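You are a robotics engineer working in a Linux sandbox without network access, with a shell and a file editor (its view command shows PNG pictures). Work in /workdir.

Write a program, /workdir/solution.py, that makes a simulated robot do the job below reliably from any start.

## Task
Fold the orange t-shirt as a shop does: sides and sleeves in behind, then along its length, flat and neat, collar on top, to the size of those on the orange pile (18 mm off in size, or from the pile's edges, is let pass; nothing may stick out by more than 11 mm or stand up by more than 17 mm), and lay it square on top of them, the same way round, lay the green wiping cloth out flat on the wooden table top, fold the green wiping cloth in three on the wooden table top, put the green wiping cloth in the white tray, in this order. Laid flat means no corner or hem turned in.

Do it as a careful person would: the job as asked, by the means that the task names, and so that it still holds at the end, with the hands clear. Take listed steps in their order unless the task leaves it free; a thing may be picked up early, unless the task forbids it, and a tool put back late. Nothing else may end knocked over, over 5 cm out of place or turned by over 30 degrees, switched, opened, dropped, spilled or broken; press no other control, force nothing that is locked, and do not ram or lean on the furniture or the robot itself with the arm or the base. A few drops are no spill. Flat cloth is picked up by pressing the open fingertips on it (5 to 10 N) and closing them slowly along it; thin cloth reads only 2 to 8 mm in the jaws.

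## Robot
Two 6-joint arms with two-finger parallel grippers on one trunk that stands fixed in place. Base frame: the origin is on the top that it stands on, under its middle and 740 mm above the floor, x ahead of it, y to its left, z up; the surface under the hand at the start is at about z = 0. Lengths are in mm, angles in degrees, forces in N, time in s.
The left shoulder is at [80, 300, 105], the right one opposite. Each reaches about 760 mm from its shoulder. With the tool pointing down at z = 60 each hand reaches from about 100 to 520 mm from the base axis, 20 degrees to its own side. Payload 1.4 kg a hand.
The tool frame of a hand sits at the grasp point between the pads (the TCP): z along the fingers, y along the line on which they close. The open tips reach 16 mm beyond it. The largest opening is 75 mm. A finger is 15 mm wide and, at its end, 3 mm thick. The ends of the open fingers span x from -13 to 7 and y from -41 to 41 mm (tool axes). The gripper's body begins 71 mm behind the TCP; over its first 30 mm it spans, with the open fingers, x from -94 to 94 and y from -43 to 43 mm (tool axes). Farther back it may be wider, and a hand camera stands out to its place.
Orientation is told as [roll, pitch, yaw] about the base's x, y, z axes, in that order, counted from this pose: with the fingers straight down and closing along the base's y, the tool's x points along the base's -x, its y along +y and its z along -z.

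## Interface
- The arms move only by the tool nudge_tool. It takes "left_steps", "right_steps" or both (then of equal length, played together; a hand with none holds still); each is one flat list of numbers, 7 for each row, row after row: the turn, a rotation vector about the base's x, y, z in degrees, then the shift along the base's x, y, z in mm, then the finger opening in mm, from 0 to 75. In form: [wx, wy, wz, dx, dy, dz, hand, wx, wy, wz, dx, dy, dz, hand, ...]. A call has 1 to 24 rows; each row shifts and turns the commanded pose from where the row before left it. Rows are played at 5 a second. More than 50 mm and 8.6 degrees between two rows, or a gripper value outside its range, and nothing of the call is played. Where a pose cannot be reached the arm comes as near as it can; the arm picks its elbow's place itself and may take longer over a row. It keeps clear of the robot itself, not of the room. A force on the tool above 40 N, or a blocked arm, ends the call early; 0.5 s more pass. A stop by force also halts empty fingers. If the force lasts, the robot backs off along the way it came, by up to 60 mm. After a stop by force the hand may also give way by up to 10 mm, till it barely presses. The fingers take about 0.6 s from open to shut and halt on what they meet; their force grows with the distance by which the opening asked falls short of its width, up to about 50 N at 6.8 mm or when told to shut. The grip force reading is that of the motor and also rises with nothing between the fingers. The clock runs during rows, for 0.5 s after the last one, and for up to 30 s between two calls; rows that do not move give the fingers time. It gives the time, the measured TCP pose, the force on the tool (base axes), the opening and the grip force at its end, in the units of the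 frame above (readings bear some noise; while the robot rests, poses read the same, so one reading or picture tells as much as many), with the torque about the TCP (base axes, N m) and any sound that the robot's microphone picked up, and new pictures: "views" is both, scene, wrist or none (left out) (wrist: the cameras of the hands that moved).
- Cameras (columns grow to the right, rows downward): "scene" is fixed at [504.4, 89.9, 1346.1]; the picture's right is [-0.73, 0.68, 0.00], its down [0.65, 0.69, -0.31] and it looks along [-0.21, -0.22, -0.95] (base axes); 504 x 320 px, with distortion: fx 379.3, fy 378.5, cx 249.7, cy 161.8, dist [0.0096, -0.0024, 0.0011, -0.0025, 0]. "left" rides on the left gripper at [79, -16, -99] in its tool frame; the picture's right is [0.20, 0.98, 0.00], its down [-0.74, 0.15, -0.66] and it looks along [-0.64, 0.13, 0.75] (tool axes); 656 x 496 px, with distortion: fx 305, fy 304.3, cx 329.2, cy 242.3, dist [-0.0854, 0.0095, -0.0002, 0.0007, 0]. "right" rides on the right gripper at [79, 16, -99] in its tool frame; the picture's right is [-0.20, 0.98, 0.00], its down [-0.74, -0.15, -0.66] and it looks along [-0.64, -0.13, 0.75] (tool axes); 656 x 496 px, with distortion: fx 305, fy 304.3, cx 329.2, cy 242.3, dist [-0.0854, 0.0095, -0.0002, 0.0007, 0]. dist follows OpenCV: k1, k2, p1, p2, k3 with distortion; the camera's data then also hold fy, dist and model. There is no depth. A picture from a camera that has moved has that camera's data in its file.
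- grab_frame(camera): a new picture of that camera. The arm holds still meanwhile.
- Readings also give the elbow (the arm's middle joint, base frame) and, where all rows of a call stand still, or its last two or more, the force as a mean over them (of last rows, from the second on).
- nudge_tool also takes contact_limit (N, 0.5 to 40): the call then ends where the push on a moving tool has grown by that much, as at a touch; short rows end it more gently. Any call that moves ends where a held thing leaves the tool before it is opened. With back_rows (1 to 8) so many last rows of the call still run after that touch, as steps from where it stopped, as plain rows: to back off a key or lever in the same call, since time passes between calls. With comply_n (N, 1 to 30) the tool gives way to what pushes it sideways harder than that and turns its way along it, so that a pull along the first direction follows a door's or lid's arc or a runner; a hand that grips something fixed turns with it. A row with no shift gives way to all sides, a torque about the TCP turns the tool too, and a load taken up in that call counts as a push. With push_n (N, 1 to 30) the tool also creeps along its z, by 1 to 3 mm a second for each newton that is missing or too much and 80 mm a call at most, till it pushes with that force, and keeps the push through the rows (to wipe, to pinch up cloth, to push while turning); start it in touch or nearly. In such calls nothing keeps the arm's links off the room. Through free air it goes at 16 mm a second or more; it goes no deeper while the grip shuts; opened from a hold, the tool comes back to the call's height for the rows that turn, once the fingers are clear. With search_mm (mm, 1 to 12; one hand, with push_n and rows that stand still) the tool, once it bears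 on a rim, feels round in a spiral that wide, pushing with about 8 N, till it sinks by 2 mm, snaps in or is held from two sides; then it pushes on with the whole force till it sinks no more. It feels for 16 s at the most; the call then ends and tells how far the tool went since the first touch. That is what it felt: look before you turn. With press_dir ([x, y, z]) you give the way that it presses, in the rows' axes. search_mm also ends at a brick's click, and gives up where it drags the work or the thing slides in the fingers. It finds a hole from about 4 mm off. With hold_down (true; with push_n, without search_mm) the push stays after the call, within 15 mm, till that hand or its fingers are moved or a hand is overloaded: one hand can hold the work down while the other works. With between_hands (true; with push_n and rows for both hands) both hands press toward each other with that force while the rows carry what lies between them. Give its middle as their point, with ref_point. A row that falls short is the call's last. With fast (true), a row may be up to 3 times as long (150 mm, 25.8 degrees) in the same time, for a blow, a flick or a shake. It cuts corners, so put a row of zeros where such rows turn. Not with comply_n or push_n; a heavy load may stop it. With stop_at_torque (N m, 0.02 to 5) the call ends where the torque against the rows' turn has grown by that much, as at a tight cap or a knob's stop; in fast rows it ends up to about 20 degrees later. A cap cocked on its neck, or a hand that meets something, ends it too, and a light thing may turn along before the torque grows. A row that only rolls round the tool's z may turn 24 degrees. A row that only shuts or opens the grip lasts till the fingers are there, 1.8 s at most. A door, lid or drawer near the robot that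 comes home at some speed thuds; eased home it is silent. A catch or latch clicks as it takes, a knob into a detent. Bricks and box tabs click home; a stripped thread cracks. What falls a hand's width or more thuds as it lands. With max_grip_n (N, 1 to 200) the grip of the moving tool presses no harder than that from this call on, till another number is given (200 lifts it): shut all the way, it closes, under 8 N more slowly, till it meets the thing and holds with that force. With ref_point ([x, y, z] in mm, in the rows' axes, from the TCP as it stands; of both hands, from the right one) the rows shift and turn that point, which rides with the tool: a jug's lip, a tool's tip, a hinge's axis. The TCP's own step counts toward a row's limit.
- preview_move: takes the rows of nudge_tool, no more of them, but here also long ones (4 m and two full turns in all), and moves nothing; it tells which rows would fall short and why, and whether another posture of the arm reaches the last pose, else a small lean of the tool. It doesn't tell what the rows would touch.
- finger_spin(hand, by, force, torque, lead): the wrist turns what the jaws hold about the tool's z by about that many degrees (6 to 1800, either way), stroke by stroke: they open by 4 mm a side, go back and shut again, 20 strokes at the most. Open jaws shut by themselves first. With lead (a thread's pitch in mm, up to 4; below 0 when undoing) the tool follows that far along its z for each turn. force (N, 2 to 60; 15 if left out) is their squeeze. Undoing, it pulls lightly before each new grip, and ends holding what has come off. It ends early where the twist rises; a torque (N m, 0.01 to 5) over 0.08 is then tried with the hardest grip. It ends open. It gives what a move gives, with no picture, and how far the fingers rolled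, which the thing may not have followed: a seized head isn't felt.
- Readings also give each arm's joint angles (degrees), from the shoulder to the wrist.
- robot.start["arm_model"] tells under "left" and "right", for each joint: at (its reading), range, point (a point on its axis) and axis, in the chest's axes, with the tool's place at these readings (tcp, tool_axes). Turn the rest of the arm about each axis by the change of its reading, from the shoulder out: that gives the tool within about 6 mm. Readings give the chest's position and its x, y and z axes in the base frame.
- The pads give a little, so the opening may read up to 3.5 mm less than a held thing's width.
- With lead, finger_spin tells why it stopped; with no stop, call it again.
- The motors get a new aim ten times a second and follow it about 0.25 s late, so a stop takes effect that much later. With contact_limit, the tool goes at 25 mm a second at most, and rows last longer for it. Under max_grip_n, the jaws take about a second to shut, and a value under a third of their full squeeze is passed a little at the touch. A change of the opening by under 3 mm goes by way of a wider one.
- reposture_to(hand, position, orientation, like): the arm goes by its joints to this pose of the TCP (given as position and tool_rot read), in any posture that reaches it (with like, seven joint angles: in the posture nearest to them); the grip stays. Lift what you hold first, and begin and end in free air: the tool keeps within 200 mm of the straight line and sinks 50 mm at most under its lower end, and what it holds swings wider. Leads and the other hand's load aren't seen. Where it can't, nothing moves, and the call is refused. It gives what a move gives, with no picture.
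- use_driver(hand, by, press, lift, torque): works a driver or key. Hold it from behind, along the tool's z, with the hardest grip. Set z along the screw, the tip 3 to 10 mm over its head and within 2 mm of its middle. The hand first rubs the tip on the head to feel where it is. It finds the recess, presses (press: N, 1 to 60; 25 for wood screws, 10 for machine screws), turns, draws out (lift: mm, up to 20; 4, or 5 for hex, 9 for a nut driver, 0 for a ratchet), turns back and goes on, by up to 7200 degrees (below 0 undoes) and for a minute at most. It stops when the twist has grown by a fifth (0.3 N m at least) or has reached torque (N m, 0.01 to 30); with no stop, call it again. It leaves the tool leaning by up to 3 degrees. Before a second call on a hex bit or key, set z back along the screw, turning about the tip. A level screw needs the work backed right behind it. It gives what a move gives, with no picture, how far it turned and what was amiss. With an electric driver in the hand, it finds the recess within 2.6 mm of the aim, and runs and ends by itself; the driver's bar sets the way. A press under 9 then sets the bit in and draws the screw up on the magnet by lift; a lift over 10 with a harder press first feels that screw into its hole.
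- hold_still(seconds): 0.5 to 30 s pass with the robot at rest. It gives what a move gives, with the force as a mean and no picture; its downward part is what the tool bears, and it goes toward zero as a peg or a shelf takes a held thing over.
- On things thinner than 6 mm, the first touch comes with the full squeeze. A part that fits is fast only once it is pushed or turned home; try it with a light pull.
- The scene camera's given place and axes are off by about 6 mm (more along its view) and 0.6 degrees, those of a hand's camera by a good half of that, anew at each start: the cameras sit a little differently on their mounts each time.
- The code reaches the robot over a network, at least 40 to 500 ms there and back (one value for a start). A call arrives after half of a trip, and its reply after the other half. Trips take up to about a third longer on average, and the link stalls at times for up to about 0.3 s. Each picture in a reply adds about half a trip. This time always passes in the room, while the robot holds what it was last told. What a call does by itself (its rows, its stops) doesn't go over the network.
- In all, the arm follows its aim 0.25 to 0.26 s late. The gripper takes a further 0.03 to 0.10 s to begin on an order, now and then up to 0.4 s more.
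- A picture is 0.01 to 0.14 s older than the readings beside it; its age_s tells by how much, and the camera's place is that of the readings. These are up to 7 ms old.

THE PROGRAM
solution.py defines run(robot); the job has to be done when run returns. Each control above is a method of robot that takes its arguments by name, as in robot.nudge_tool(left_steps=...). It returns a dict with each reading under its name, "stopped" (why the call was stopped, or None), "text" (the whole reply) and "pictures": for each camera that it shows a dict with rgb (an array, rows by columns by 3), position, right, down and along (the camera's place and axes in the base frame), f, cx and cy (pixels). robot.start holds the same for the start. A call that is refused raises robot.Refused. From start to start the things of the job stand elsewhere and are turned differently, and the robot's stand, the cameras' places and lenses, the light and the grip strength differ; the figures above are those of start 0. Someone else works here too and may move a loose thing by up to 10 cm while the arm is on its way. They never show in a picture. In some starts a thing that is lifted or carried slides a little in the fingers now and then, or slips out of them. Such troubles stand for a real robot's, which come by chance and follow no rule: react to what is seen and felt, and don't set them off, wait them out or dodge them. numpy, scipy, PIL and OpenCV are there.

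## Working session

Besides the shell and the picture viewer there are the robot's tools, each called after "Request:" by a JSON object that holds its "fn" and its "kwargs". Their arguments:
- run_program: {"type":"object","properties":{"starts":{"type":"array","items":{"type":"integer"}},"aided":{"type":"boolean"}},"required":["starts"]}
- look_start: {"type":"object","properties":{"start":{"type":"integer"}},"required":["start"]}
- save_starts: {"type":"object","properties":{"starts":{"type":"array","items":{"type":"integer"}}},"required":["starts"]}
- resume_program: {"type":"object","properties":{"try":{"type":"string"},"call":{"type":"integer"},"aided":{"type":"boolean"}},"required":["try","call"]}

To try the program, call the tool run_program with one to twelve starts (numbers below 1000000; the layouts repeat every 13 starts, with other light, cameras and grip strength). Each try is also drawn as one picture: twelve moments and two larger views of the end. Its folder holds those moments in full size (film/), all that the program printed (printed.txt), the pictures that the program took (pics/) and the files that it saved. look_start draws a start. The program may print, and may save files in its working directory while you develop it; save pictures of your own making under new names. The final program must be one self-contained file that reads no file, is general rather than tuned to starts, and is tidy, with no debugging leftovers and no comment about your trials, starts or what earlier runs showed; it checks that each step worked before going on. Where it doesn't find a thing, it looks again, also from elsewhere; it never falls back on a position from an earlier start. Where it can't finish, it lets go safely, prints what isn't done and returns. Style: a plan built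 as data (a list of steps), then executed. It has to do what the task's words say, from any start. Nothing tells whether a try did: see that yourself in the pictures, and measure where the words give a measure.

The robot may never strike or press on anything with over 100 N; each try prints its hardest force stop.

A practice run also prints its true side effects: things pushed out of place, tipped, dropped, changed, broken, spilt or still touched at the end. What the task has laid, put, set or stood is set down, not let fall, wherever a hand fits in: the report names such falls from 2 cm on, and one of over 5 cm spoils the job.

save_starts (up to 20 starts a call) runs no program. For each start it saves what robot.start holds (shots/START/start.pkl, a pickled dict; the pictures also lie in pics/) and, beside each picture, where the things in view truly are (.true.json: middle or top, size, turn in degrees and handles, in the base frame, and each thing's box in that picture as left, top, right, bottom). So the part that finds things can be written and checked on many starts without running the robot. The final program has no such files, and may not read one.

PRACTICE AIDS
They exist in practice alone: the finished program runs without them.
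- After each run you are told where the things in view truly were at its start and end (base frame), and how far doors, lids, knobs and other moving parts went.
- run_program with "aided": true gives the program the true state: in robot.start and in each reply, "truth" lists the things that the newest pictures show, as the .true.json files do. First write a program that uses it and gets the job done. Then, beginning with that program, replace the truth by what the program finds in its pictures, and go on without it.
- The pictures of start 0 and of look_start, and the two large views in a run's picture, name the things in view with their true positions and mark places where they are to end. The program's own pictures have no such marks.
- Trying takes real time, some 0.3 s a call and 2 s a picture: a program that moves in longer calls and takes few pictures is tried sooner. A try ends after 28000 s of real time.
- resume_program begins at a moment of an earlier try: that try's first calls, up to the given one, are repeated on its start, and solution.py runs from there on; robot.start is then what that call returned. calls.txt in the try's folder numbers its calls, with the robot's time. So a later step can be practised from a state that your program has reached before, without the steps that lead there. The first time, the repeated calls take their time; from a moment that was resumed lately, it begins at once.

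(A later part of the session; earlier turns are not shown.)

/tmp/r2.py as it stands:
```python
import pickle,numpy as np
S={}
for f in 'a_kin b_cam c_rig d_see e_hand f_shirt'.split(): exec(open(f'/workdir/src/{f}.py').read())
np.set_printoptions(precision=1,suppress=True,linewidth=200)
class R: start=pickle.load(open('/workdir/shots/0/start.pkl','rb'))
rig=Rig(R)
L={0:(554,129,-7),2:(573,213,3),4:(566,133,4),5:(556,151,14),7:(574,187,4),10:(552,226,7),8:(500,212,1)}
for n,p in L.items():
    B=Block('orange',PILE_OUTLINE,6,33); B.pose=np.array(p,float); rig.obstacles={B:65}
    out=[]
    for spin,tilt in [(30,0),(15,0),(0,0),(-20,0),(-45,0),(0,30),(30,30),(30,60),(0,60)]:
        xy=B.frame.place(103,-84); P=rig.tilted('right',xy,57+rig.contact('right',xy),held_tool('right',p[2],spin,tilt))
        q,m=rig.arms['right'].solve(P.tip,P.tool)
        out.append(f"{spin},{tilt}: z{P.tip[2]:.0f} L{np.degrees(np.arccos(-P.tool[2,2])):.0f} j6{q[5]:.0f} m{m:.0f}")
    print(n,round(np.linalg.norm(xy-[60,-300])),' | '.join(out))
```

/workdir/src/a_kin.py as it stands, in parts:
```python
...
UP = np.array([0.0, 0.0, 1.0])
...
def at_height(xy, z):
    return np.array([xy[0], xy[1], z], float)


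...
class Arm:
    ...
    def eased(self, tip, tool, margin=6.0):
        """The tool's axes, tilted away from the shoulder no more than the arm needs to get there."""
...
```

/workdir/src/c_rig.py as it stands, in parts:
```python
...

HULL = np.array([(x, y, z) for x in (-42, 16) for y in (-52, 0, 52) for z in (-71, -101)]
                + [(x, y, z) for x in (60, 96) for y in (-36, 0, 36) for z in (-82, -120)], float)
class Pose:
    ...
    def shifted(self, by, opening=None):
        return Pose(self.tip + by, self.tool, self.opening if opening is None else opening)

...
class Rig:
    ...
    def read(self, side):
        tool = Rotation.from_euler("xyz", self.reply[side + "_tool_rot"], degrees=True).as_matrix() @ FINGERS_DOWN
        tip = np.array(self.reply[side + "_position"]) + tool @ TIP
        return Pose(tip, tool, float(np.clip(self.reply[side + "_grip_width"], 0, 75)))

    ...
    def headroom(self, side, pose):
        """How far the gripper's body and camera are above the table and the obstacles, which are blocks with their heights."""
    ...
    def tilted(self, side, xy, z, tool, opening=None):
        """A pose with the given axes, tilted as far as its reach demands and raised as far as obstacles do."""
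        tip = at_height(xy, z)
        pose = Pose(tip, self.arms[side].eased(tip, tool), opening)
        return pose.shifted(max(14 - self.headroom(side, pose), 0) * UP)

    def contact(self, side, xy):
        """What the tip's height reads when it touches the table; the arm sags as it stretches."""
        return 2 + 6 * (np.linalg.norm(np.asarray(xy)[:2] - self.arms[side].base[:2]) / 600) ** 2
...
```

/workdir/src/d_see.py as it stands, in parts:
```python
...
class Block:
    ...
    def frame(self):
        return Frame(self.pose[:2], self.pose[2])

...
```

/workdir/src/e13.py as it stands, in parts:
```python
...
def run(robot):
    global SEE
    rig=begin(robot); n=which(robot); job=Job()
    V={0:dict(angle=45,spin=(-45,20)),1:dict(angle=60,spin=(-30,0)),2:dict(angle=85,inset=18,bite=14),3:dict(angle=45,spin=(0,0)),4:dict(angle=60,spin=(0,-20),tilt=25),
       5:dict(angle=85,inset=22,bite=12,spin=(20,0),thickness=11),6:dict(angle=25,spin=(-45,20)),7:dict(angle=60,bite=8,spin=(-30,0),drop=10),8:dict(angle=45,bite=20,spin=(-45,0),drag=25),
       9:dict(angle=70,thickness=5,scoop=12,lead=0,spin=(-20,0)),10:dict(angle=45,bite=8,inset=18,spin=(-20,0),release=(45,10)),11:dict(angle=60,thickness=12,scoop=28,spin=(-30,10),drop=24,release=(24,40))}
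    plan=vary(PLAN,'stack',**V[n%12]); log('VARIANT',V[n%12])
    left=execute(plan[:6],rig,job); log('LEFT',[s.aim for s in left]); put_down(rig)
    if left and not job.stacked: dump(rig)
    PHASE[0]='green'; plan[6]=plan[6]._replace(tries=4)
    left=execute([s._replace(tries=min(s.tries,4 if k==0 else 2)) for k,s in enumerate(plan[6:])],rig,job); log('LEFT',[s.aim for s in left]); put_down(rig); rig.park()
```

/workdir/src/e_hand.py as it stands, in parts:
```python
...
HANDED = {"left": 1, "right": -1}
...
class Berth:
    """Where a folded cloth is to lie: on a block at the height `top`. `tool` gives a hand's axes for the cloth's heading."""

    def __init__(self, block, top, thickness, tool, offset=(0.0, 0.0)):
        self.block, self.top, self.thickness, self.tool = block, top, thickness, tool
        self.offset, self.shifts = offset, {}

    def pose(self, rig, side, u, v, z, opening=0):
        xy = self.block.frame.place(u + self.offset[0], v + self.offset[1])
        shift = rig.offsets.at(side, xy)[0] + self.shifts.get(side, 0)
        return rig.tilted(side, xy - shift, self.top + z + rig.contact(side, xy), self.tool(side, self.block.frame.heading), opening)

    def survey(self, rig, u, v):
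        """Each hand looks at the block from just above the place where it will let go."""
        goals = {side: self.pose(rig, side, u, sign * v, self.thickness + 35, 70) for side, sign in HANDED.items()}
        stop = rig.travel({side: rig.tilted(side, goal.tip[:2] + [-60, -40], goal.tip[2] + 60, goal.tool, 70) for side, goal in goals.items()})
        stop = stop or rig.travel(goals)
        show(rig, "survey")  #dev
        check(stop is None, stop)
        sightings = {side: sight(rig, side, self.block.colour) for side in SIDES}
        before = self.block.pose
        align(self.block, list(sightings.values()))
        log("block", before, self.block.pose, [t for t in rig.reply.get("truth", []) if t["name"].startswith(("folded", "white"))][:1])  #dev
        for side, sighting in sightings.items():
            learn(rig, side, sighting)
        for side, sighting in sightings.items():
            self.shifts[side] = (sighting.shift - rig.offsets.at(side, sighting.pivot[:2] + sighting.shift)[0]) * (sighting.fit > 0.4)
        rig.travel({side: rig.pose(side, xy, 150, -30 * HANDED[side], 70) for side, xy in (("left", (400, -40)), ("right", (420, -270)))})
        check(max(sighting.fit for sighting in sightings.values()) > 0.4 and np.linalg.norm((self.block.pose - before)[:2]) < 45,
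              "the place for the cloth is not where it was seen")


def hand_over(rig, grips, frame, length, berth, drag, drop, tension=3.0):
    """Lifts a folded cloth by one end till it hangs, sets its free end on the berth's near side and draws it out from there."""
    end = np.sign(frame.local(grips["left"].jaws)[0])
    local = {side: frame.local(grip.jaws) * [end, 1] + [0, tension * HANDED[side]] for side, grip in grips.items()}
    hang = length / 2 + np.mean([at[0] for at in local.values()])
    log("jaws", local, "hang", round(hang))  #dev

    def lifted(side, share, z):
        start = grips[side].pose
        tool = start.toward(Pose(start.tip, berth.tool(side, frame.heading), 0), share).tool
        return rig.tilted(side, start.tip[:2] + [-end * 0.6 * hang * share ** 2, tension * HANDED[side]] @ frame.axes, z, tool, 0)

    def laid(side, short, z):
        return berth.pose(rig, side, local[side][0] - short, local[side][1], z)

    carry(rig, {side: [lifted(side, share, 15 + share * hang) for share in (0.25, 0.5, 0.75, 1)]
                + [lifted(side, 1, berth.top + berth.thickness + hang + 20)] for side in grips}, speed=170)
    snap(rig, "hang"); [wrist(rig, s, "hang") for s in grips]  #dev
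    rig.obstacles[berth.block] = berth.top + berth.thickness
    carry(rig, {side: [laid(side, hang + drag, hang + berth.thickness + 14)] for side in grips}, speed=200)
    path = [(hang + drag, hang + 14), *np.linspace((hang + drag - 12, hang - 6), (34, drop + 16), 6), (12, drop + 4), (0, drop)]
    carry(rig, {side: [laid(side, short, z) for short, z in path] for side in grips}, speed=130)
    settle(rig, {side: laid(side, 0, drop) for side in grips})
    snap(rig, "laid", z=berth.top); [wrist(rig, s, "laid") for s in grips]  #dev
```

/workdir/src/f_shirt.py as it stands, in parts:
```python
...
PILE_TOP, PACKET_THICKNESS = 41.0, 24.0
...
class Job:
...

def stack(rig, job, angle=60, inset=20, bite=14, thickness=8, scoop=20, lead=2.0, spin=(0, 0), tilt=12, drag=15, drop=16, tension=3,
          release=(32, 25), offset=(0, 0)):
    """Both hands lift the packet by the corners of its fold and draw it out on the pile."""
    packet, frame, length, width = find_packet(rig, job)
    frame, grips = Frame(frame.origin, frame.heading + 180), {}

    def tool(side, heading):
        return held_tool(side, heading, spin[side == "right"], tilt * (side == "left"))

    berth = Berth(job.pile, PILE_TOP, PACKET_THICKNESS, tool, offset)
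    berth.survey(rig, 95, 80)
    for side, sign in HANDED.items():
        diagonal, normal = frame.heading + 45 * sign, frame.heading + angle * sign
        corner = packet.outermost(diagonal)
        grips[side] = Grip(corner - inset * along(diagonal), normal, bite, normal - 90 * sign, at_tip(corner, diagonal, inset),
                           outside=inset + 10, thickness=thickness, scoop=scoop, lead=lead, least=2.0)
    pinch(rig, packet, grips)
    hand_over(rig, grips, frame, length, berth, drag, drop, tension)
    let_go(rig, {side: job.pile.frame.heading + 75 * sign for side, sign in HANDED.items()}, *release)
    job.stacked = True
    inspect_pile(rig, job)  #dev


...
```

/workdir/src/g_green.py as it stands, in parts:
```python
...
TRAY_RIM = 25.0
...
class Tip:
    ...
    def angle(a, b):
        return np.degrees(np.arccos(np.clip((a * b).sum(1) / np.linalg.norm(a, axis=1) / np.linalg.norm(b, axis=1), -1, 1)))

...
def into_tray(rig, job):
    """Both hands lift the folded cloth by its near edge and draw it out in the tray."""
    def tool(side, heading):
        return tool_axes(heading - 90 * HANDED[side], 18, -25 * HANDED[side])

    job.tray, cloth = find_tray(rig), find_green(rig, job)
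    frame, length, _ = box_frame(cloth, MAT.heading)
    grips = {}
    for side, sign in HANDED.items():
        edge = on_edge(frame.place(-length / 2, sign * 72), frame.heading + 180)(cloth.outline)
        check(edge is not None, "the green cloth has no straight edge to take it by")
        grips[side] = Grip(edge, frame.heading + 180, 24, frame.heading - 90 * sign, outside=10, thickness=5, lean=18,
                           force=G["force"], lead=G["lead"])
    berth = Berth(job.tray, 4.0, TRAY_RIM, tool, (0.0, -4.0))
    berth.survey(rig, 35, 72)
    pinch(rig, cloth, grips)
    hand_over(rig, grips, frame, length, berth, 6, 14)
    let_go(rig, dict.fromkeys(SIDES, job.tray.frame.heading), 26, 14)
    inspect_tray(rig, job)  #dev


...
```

View /workdir/v/a.png

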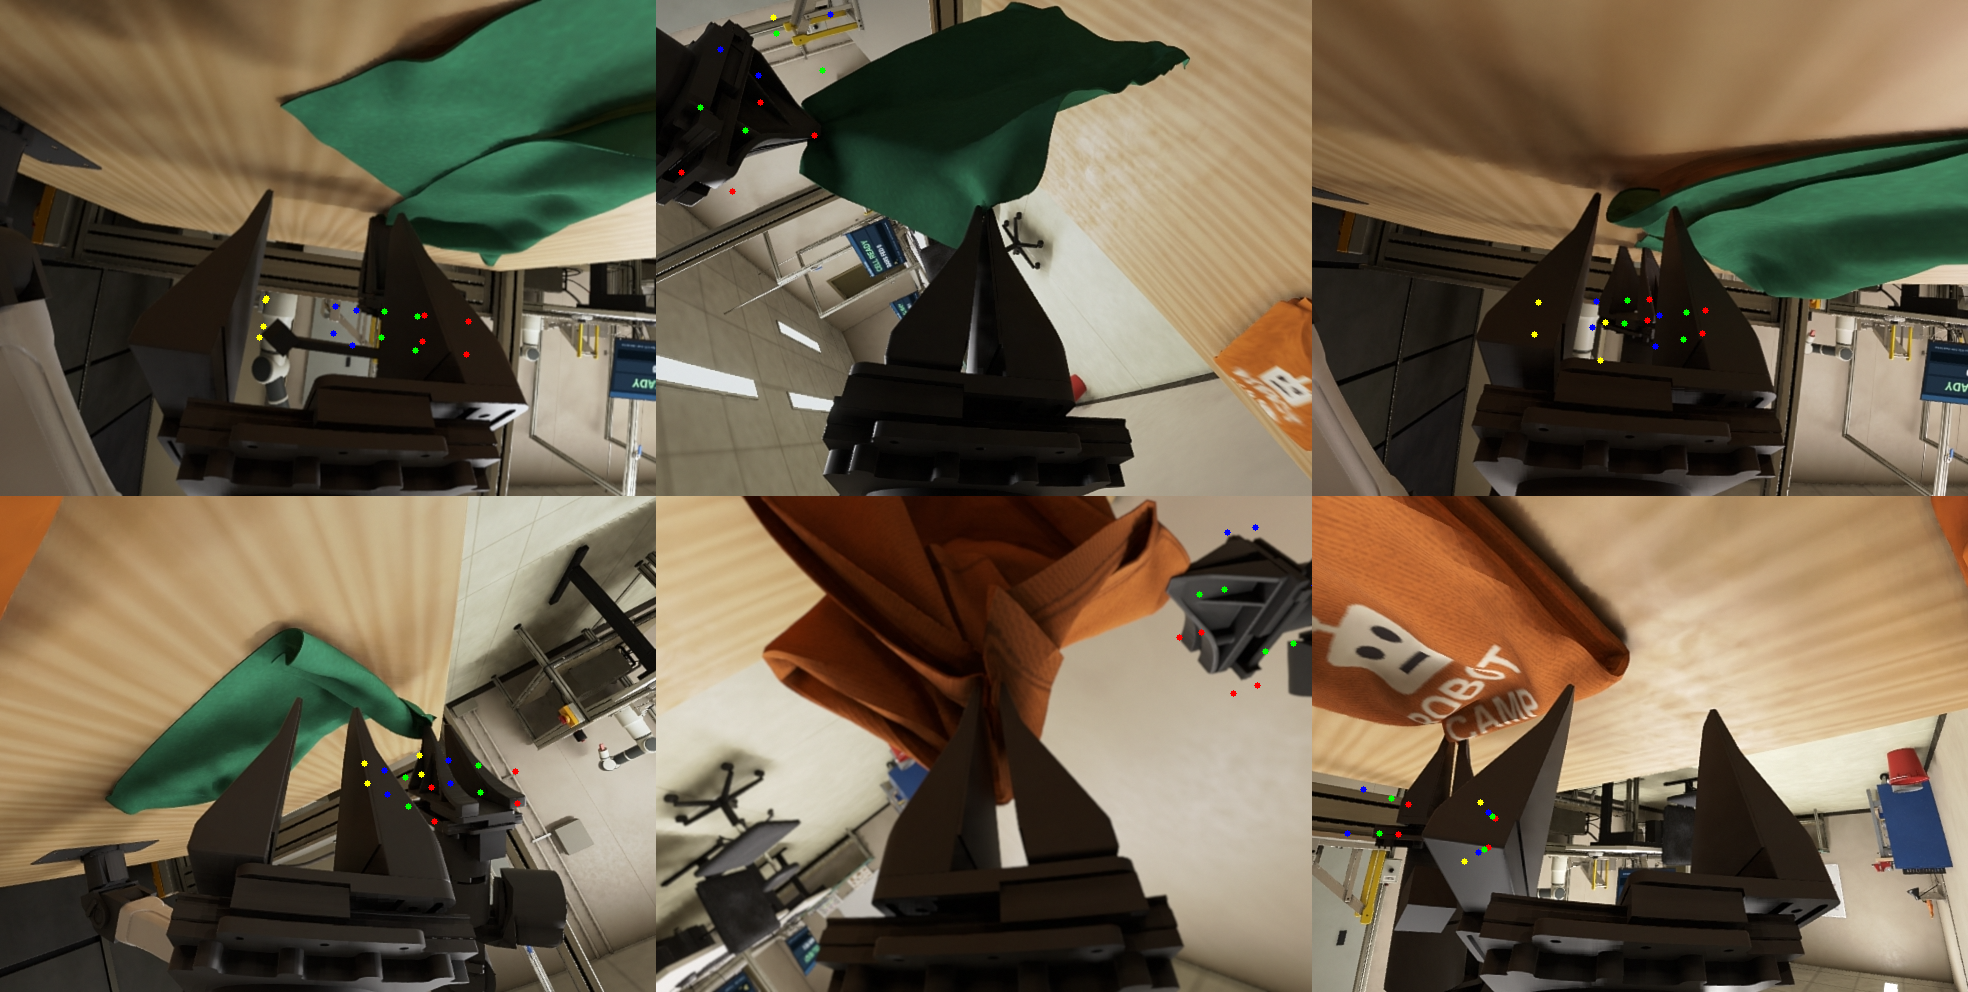

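```bash
cd /workdir; python3 - <<'E'
s=open('src/c_rig.py').read()
s=s.replace("for x in (-42, 16) for y in (-52, 0, 52) for z in (-71, -101)]","for x in (-86, -40, 6) for y in (-48, 0, 48) for z in (-71, -101)]")
s=s.replace('''        tip = at_height(xy, z)
        pose = Pose(tip, self.arms[side].eased(tip, tool), opening)
        return pose.shifted(max(14 - self.headroom(side, pose), 0) * UP)
''','''        tip = at_height(xy, z)
        for share in (0.7, 1.0):
            pose = Pose(tip, self.arms[side].eased(tip, tool), opening)
            tip = tip + share * max(14 - self.headroom(side, pose), 0) * UP
        return Pose(tip, pose.tool, opening)
''')
open('src/c_rig.py','w').write(s)
s=open('/tmp/r2.py').read()
s=s.replace("rig.obstacles={B:65}","rig.obstacles={B:53}").replace("[(30,0),(15,0),(0,0),(-20,0),(-45,0),(0,30),(30,30),(30,60),(0,60)]","[(0,0),(-20,0),(-35,0),(-45,0),(-55,0),(-65,0),(-80,0),(-45,30)]")
s=s.replace('''out.append(f"{spin},{tilt}: z{P.tip[2]:.0f} L{np.degrees(np.arccos(-P.tool[2,2])):.0f} j6{q[5]:.0f} m{m:.0f}")''','''out.append(f"{spin},{tilt}: z{P.tip[2]:.0f} L{np.degrees(np.arccos(-P.tool[2,2])):.0f} j{q[5]:.0f} m{m:.0f} cz{(P.tcp+P.tool@[79,16,-99])[2]:.0f}")''')
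open('/tmp/r2.py','w').write(s)
E
python3 /tmp/r2.py
```

```text
0 674 0,0: z67 L48 j41 m6 cz105 | -20,0: z67 L46 j62 m10 cz128 | -35,0: z67 L44 j78 m12 cz146 | -45,0: z67 L42 j88 m12 cz158 | -55,0: z67 L39 j97 m6 cz170 | -65,0: z67 L38 j107 m7 cz180 | -80,0: z67 L37 j121 m10 cz191 | -45,30: z67 L46 j93 m7 cz181
2 757 0,0: z137 L74 j38 m1 cz115 | -20,0: z112 L71 j61 m5 cz123 | -35,0: z86 L67 j77 m7 cz124 | -45,0: z69 L64 j87 m6 cz125 | -55,0: z69 L63 j97 m6 cz141 | -65,0: z69 L61 j107 m7 cz155 | -80,0: z69 L60 j121 m9 cz172 | -45,30: z69 L65 j103 m8 cz151
4 710 0,0: z92 L60 j30 m8 cz95 | -20,0: z88 L56 j53 m5 cz119 | -35,0: z67 L53 j68 m6 cz122 | -45,0: z67 L51 j79 m6 cz136 | -55,0: z67 L50 j89 m6 cz150 | -65,0: z67 L48 j99 m6 cz162 | -80,0: z67 L47 j113 m10 cz178 | -45,30: z67 L54 j91 m7 cz164
5 732 0,0: z113 L66 j22 m2 cz95 | -20,0: z110 L64 j45 m3 cz118 | -35,0: z92 L62 j62 m8 cz122 | -45,0: z74 L59 j72 m7 cz123 | -55,0: z68 L57 j83 m8 cz131 | -65,0: z68 L56 j93 m8 cz146 | -80,0: z68 L54 j108 m11 cz165 | -45,30: z68 L60 j89 m7 cz149
7 746 0,0: z128 L70 j35 m1 cz111 | -20,0: z106 L66 j58 m4 cz122 | -35,0: z82 L63 j74 m6 cz123 | -45,0: z68 L61 j84 m8 cz126 | -55,0: z68 L60 j94 m8 cz141 | -65,0: z68 L58 j104 m9 cz155 | -80,0: z68 L56 j118 m7 cz174 | -45,30: z68 L62 j99 m8 cz154
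10 757 0,0: z139 L74 j36 m1 cz114 | -20,0: z114 L71 j59 m4 cz123 | -35,0: z89 L67 j75 m7 cz124 | -45,0: z69 L64 j85 m6 cz123 | -55,0: z70 L63 j95 m6 cz139 | -65,0: z69 L61 j105 m6 cz152 | -80,0: z69 L60 j120 m8 cz170 | -45,30: z69 L64 j101 m6 cz151
8 694 0,0: z67 L52 j42 m6 cz97 | -20,0: z67 L50 j64 m9 cz122 | -35,0: z67 L48 j79 m12 cz141 | -45,0: z67 L47 j90 m12 cz154 | -55,0: z67 L44 j99 m6 cz168 | -65,0: z67 L42 j109 m6 cz178 | -80,0: z67 L41 j123 m9 cz190 | -45,30: z67 L49 j96 m8 cz177
```

```bash
cd /workdir; python3 - <<'E'
s=open('src/e_hand.py').read()
s=s.replace('''    """Where a folded cloth is to lie: on a block at the height `top`. `tool` gives a hand's axes for the cloth's heading."""

    def __init__(self, block, top, thickness, tool, offset=(0.0, 0.0)):
        self.block, self.top, self.thickness, self.tool = block, top, thickness, tool
''','''    """Where a folded cloth is to lie: on a block at the height `top`. The grippers' bodies keep above the height `rim`.

    `tool` gives a hand's axes for the cloth's heading.
    """

    def __init__(self, block, top, rim, tool, offset=(0.0, 0.0)):
        self.block, self.top, self.rim, self.tool = block, top, rim, tool
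''')
s=s.replace("self.pose(rig, side, u, sign * v, self.thickness + 35, 70)","self.pose(rig, side, u, sign * v, self.rim - self.top + 22, 8)")
s=s.replace("goal.tip[2] + 60, goal.tool, 70) for side, goal in goals.items()})","goal.tip[2] + 70, goal.tool, 8) for side, goal in goals.items()})")
s=s.replace("berth.top + berth.thickness + hang + 20)","berth.rim + hang + 30)").replace("rig.obstacles[berth.block] = berth.top + berth.thickness","rig.obstacles[berth.block] = berth.rim")
s=s.replace("hang + berth.thickness + 14)","hang + berth.rim - berth.top + 22)")
open('src/e_hand.py','w').write(s)
s=open('src/f_shirt.py').read()
s=s.replace("def stack(rig, job, angle=60,","def stack(rig, job, angle=(60, 85),").replace("spin=(0, 0), tilt=12","spin=(0, -50), tilt=12")
s=s.replace("Berth(job.pile, PILE_TOP, PACKET_THICKNESS, tool, offset)","Berth(job.pile, PILE_TOP, PILE_TOP + PACKET_THICKNESS / 2, tool, offset)")
s=s.replace("frame.heading + angle * sign","frame.heading + angle[side == \"right\"] * sign")
s=s.replace("{side: job.pile.frame.heading + 75 * sign for side, sign in HANDED.items()}","{\"left\": job.pile.frame.heading + 75, \"right\": job.pile.frame.heading - 100}")
open('src/f_shirt.py','w').write(s)
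s=open('src/g_green.py').read()
s=s.replace("Berth(job.tray, 4.0, TRAY_RIM, tool,","Berth(job.tray, 4.0, TRAY_RIM + 4, tool,")
open('src/g_green.py','w').write(s)
s=open('src/e13.py').read()
a=s.index("    V={"); b=s.index("    plan=vary")
s=s[:a]+'''    V={0:dict(angle=(60,60),spin=(-30,-45)),1:dict(angle=(85,85),spin=(0,-45)),2:dict(angle=(85,100),spin=(0,-55),inset=18),3:dict(angle=(45,45),spin=(-45,-45)),
       4:dict(angle=(60,85),spin=(0,-50),tilt=25),5:dict(angle=(85,85),inset=22,bite=12,spin=(20,-55),thickness=11),6:dict(angle=(25,25),spin=(-45,-30)),
       7:dict(angle=(60,85),bite=8,spin=(-30,-50),drop=10),8:dict(angle=(45,60),bite=20,spin=(-45,-25),drag=25),9:dict(angle=(70,70),thickness=5,scoop=12,lead=0,spin=(-20,-20)),
       10:dict(angle=(45,70),bite=8,inset=18,spin=(-20,-50),release=(45,10)),11:dict(angle=(85,100),thickness=12,scoop=28,spin=(0,-50),drop=24,release=(24,40))}
'''+s[b:]
open('src/e13.py','w').write(s)
E
tools/build.sh a_kin.py b_cam.py c_rig.py d_see.py e_hand.py f_shirt.py g_green.py h_plan.py dev.py e13.py
for n in 2 5; do python3 tools/mock.py $n 2>&1 | tail -3; grep -E '!!|STEP|SETBACK|LEFT|survey|not ' /tmp/mock/log.txt | cut -c1-200; done
```

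```text
built
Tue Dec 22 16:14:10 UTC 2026
clock 283.3 cpu 14.224635591
STEP fold the shirt's left side in call 2 t 1.9000000000000001
STEP fold the shirt's right side in call 17 t 20.8
STEP bring the shirt within reach of both hands call 32 t 39.5
not done: fold the shirt along its length the shirt is not folded to the pile's size
STEP fold the shirt along its length call 36 t 47.8
STEP turn the shirt the same way round as the pile call 53 t 66.60000000000001
STEP lay the shirt on the pile call 64 t 89.3
 66 survey   t=93.7 |l [663.1 296.6  83. ] err[-0.  0.  0.] rot[-0. -0.  0.] F[-0.2 -0.6  0. ] w8.0 |r [672.1 136.4  86.5] err[ 0. -0. -0.] rot[-0.  0. -0.] F[-0.5  0.2 -0.6] w8.0 
LEFT []
STEP lay the green cloth out flat call 102 t 131.19999999999993
STEP fold the first third of the green cloth call 156 t 217.1
   !! {'gap': 118}
STEP fold the green cloth in three call 169 t 232.69999999999996
STEP put the green cloth in the tray call 182 t 249.09999999999994
184 survey   t=254.7 |l [277.5 295.1  53.7] err[0. 0. 0.] rot[-0. -0.  0.] F[-0.2 -0.6  0. ] w8.0 |r [317.9 158.5  57.6] err[ 0.  0. -0.] rot[ 0. -0. -0.] F[-0.5  0.2 -0.6] w8.0 
   !! {'wall': 443}
LEFT []
clock 280.29999999999995 cpu 15.165895685
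STEP fold the shirt's left side in call 2 t 1.9000000000000001
STEP fold the shirt's right side in call 17 t 21.0
STEP bring the shirt within reach of both hands call 29 t 38.300000000000004
not done: fold the shirt along its length the shirt is not folded to the pile's size
STEP fold the shirt along its length call 33 t 46.6
STEP turn the shirt the same way round as the pile call 50 t 65.4
STEP lay the shirt on the pile call 61 t 88.1
 63 survey   t=92.3 |l [629.3 251.2  82.4] err[0. 0. 0.] rot[-0.  0.  0.] F[ 0.9 -0.5 -0.8] w8.0 |r [666.1  95.8  85.8] err[ 0.  0. -0.] rot[-0. -0.  0.] F[0.1 0.  0.6] w8.0 
   !! {'pileleft': 43}
   !! {'pileleft': 38}
LEFT []
STEP lay the green cloth out flat call 99 t 129.79999999999993
STEP fold the first third of the green cloth call 153 t 215.89999999999998
   !! {'gap': 100}
   !! {'gap': 94}
   !! {'gap': 94}
   !! {'gap': 98}
   !! {'gap': 101}
   !! {'gap': 118}
STEP fold the green cloth in three call 166 t 231.49999999999994
STEP put the green cloth in the tray call 179 t 247.89999999999992
181 survey   t=251.7 |l [330.2 293.6  54.2] err[0. 0. 0.] rot[-0. -0.  0.] F[ 0.9 -0.5 -0.8] w8.0 |r [327.7 149.   57.5] err[ 0.  0. -0.] rot[ 0. -0. -0.] F[0.1 0.  0.6] w8.0 
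LEFT []
```

```bash
cd /workdir; grep -n -A22 'STEP fold the first third' /tmp/mock/log.txt | cut -c1-230; grep -n -B8 -A3 pileleft /tmp/mock/log.txt | cut -c1-230
```

```text
139:STEP fold the first third of the green cloth call 153 t 215.89999999999998
140-   !! {'gap': 100}
141-154 above    t=218.0 |l [ 186.6 -204.1   53.2] err[0. 0. 0.] rot[-0.  0.  0.] F[ 0.9 -0.5 -0.8] w38.00000000000001 |r [ 252.9 -414.    45.6] err[ 0.  0. -0.] rot[-0. -0.  0.] F[0.1 0.  0.6] w38.0 
142-reg left [ 186.6 -204.1   53.2] pred [-3.7 -0.4] 6 [-2.4  2.4 -2.4 -0.5 -1.1 -0.1] 1.0
143-edge left [ 187.2 -206.2] [ 184.  -204.8] head -113 tool [0.17, -0.25, -0.95] normal 157 fit 1.0
144-reg right [ 252.9 -414.    45.6] pred [-3.3 -3.1] 6 [-1.  -0.7 -1.8  0.1 -0.4  0.2] 1.0
145-edge right [ 252.2 -412.8] [ 251.6 -415.8] head -30 tool [0.0, 0.0, -1.0] normal -120 fit 1.0
146-   !! {'gap': 94}
147-   !! {'gap': 94}
148-158 press    t=220.2 |l [ 175.6 -192.5    2. ] err[ 0.  -0.  15.1] rot[-0.  0.  0.] F[ 0.9 -0.5 -0.8] w38.00000000000001 |r [ 249.6 -419.7    2. ] err[0.  0.  4.7] rot[-0. -0.  0.] F[0.1 0.  0.6] w38.0 
149-   !! {'gap': 98}
150-159 shut     t=222.3 |l [ 205.1 -203.     2. ] err[-0.   0.  22.4] rot[-0.  0.  0.] F[ 0.9 -0.5 -0.8] w3.5 |r [ 262.4 -396.4    2. ] err[0.  0.  6.2] rot[-0. -0.  0.] F[0.1 0.  0.6] w3.5 
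151-   !! {'gap': 101}
152-160 held     t=223.2 |l [ 199.2 -212.7   14.7] err[ 0. -0.  0.] rot[-0.  0.  0.] F[ 0.9 -0.5 -0.8] w3.5 |r [ 259.8 -403.1   10.8] err[ 0.  0. -0.] rot[-0. -0.  0.] F[0.1 0.  0.6] w3.5 
153-   !! {'gap': 118}
154-161 carry    t=227.3 |l [ 381.8 -153.4   25.2] err[0. 0. 0.] rot[-0. -0.  0.] F[ 0.9 -0.5 -0.8] w3.5 |r [ 444.1 -343.2   22.5] err[ 0. -0. -0.] rot[-0. -0.  0.] F[0.1 0.  0.6] w3.5 
155-162 free     t=229.4 |l [ 430.3 -137.6   80.2] err[0. 0. 0.] rot[ 0. -0.  0.] F[ 0.9 -0.5 -0.8] w24.0 |r [ 492.6 -327.4   77.5] err[ 0. -0. -0.] rot[-0.  0.  0.] F[0.1 0.  0.6] w24.0 
156-thirds 2 -64 2 17 261 246 0.989 [5.  4.5 5.4 5.8]
157-thirds 1 -64 2 17 261 246 0.989 [5.  4.5 5.4 5.8]
158-thirds 2 -64 2 17 261 246 0.989 [5.  4.5 5.4 5.8]
159-STEP fold the green cloth in three call 166 t 231.49999999999994
160-167 above    t=233.6 |l [ 307.6 -168.5   53.7] err[ 0. -0.  0.] rot[-0.  0.  0.] F[ 0.9 -0.5 -0.8] w41.0 |r [ 372.5 -373.8   47.2] err[ 0.  0. -0.] rot[-0. -0.  0.] F[0.1 0.  0.6] w41.0 
161-reg left [ 307.6 -168.5   53.7] pred [-1.3  1.2] 6 [-2.6  1.6 -2.2 -0.3 -0.4  0.7] 1.0
67-block [556.2 151.3  14.2] [548.  149.7  14.8] []
68-reg left [629.3 251.2  82.4] pred [-0.6  0.8] 15 [-1.9  1.1 -4.5 -2.9  1.3 -1.7] 1.0
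69-reg right [666.1  95.8  85.8] pred [1.5 1.2] 9 [ 3.2  1.2 -6.5  2.7 -0.6 -0.9] 1.0
70- 67 above    t=95.9 |l [538.4 -54.9  58.9] err[0. 0. 0.] rot[-0.  0.  0.] F[ 0.9 -0.5 -0.8] w44.0 |r [ 565.2 -245.2   50.3] err[ 0.  0. -0.] rot[ 0. -0. -0.] F[0.1 0.  0.6] w44.0 
71-reg left [538.4 -54.9  58.9] pred [-1.6 -0.1] 7 [ 3.   3.  -1.8 -0.1  1.6 -0.8] 1.0
72-edge left [537.8 -62.9] [540.3 -61.7] head 6 tool [0.4, -0.35, -0.85] normal 96 fit 1.0
73-reg right [ 565.2 -245.2   50.3] pred [ 1.7 -1.5] 6 [ 9.1 -0.3 -5.9  1.7  2.7  1.4] 0.85
74-edge right [ 573.1 -237.8] [ 576.2 -242.2] head 16 tool [0.25, 0.07, -0.97] normal -74 fit 0.85
75:   !! {'pileleft': 43}
76- 71 press    t=98.1 |l [520.4 -42.4   2. ] err[ 0.   0.  17.8] rot[-0.  0.  0.] F[ 0.9 -0.5 -0.8] w44.0 |r [ 562.4 -255.     2. ] err[0.  0.  9.3] rot[ 0. -0. -0.] F[0.1 0.  0.6] w44.0 
77:   !! {'pileleft': 38}
78- 72 shut     t=100.4 |l [518.3 -71.2   2. ] err[ 0.   0.  30.1] rot[-0.  0.  0.] F[ 0.9 -0.5 -0.8] w3.5 |r [ 550.3 -225.1    2. ] err[ 0.   0.  18.6] rot[ 0. -0. -0.] F[0.1 0.  0.6] w3.5 
79- 73 held     t=101.5 |l [538.7 -76.7  16.2] err[0. 0. 0.] rot[-0.  0.  0.] F[ 0.9 -0.5 -0.8] w3.5 |r [ 563.8 -230.4   14.3] err[ 0.  0. -0.] rot[ 0. -0. -0.] F[0.1 0.  0.6] w3.5 
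80-jaws {'left': array([106.4,  82.5]), 'right': array([106.6, -83.6])} hang 232
```

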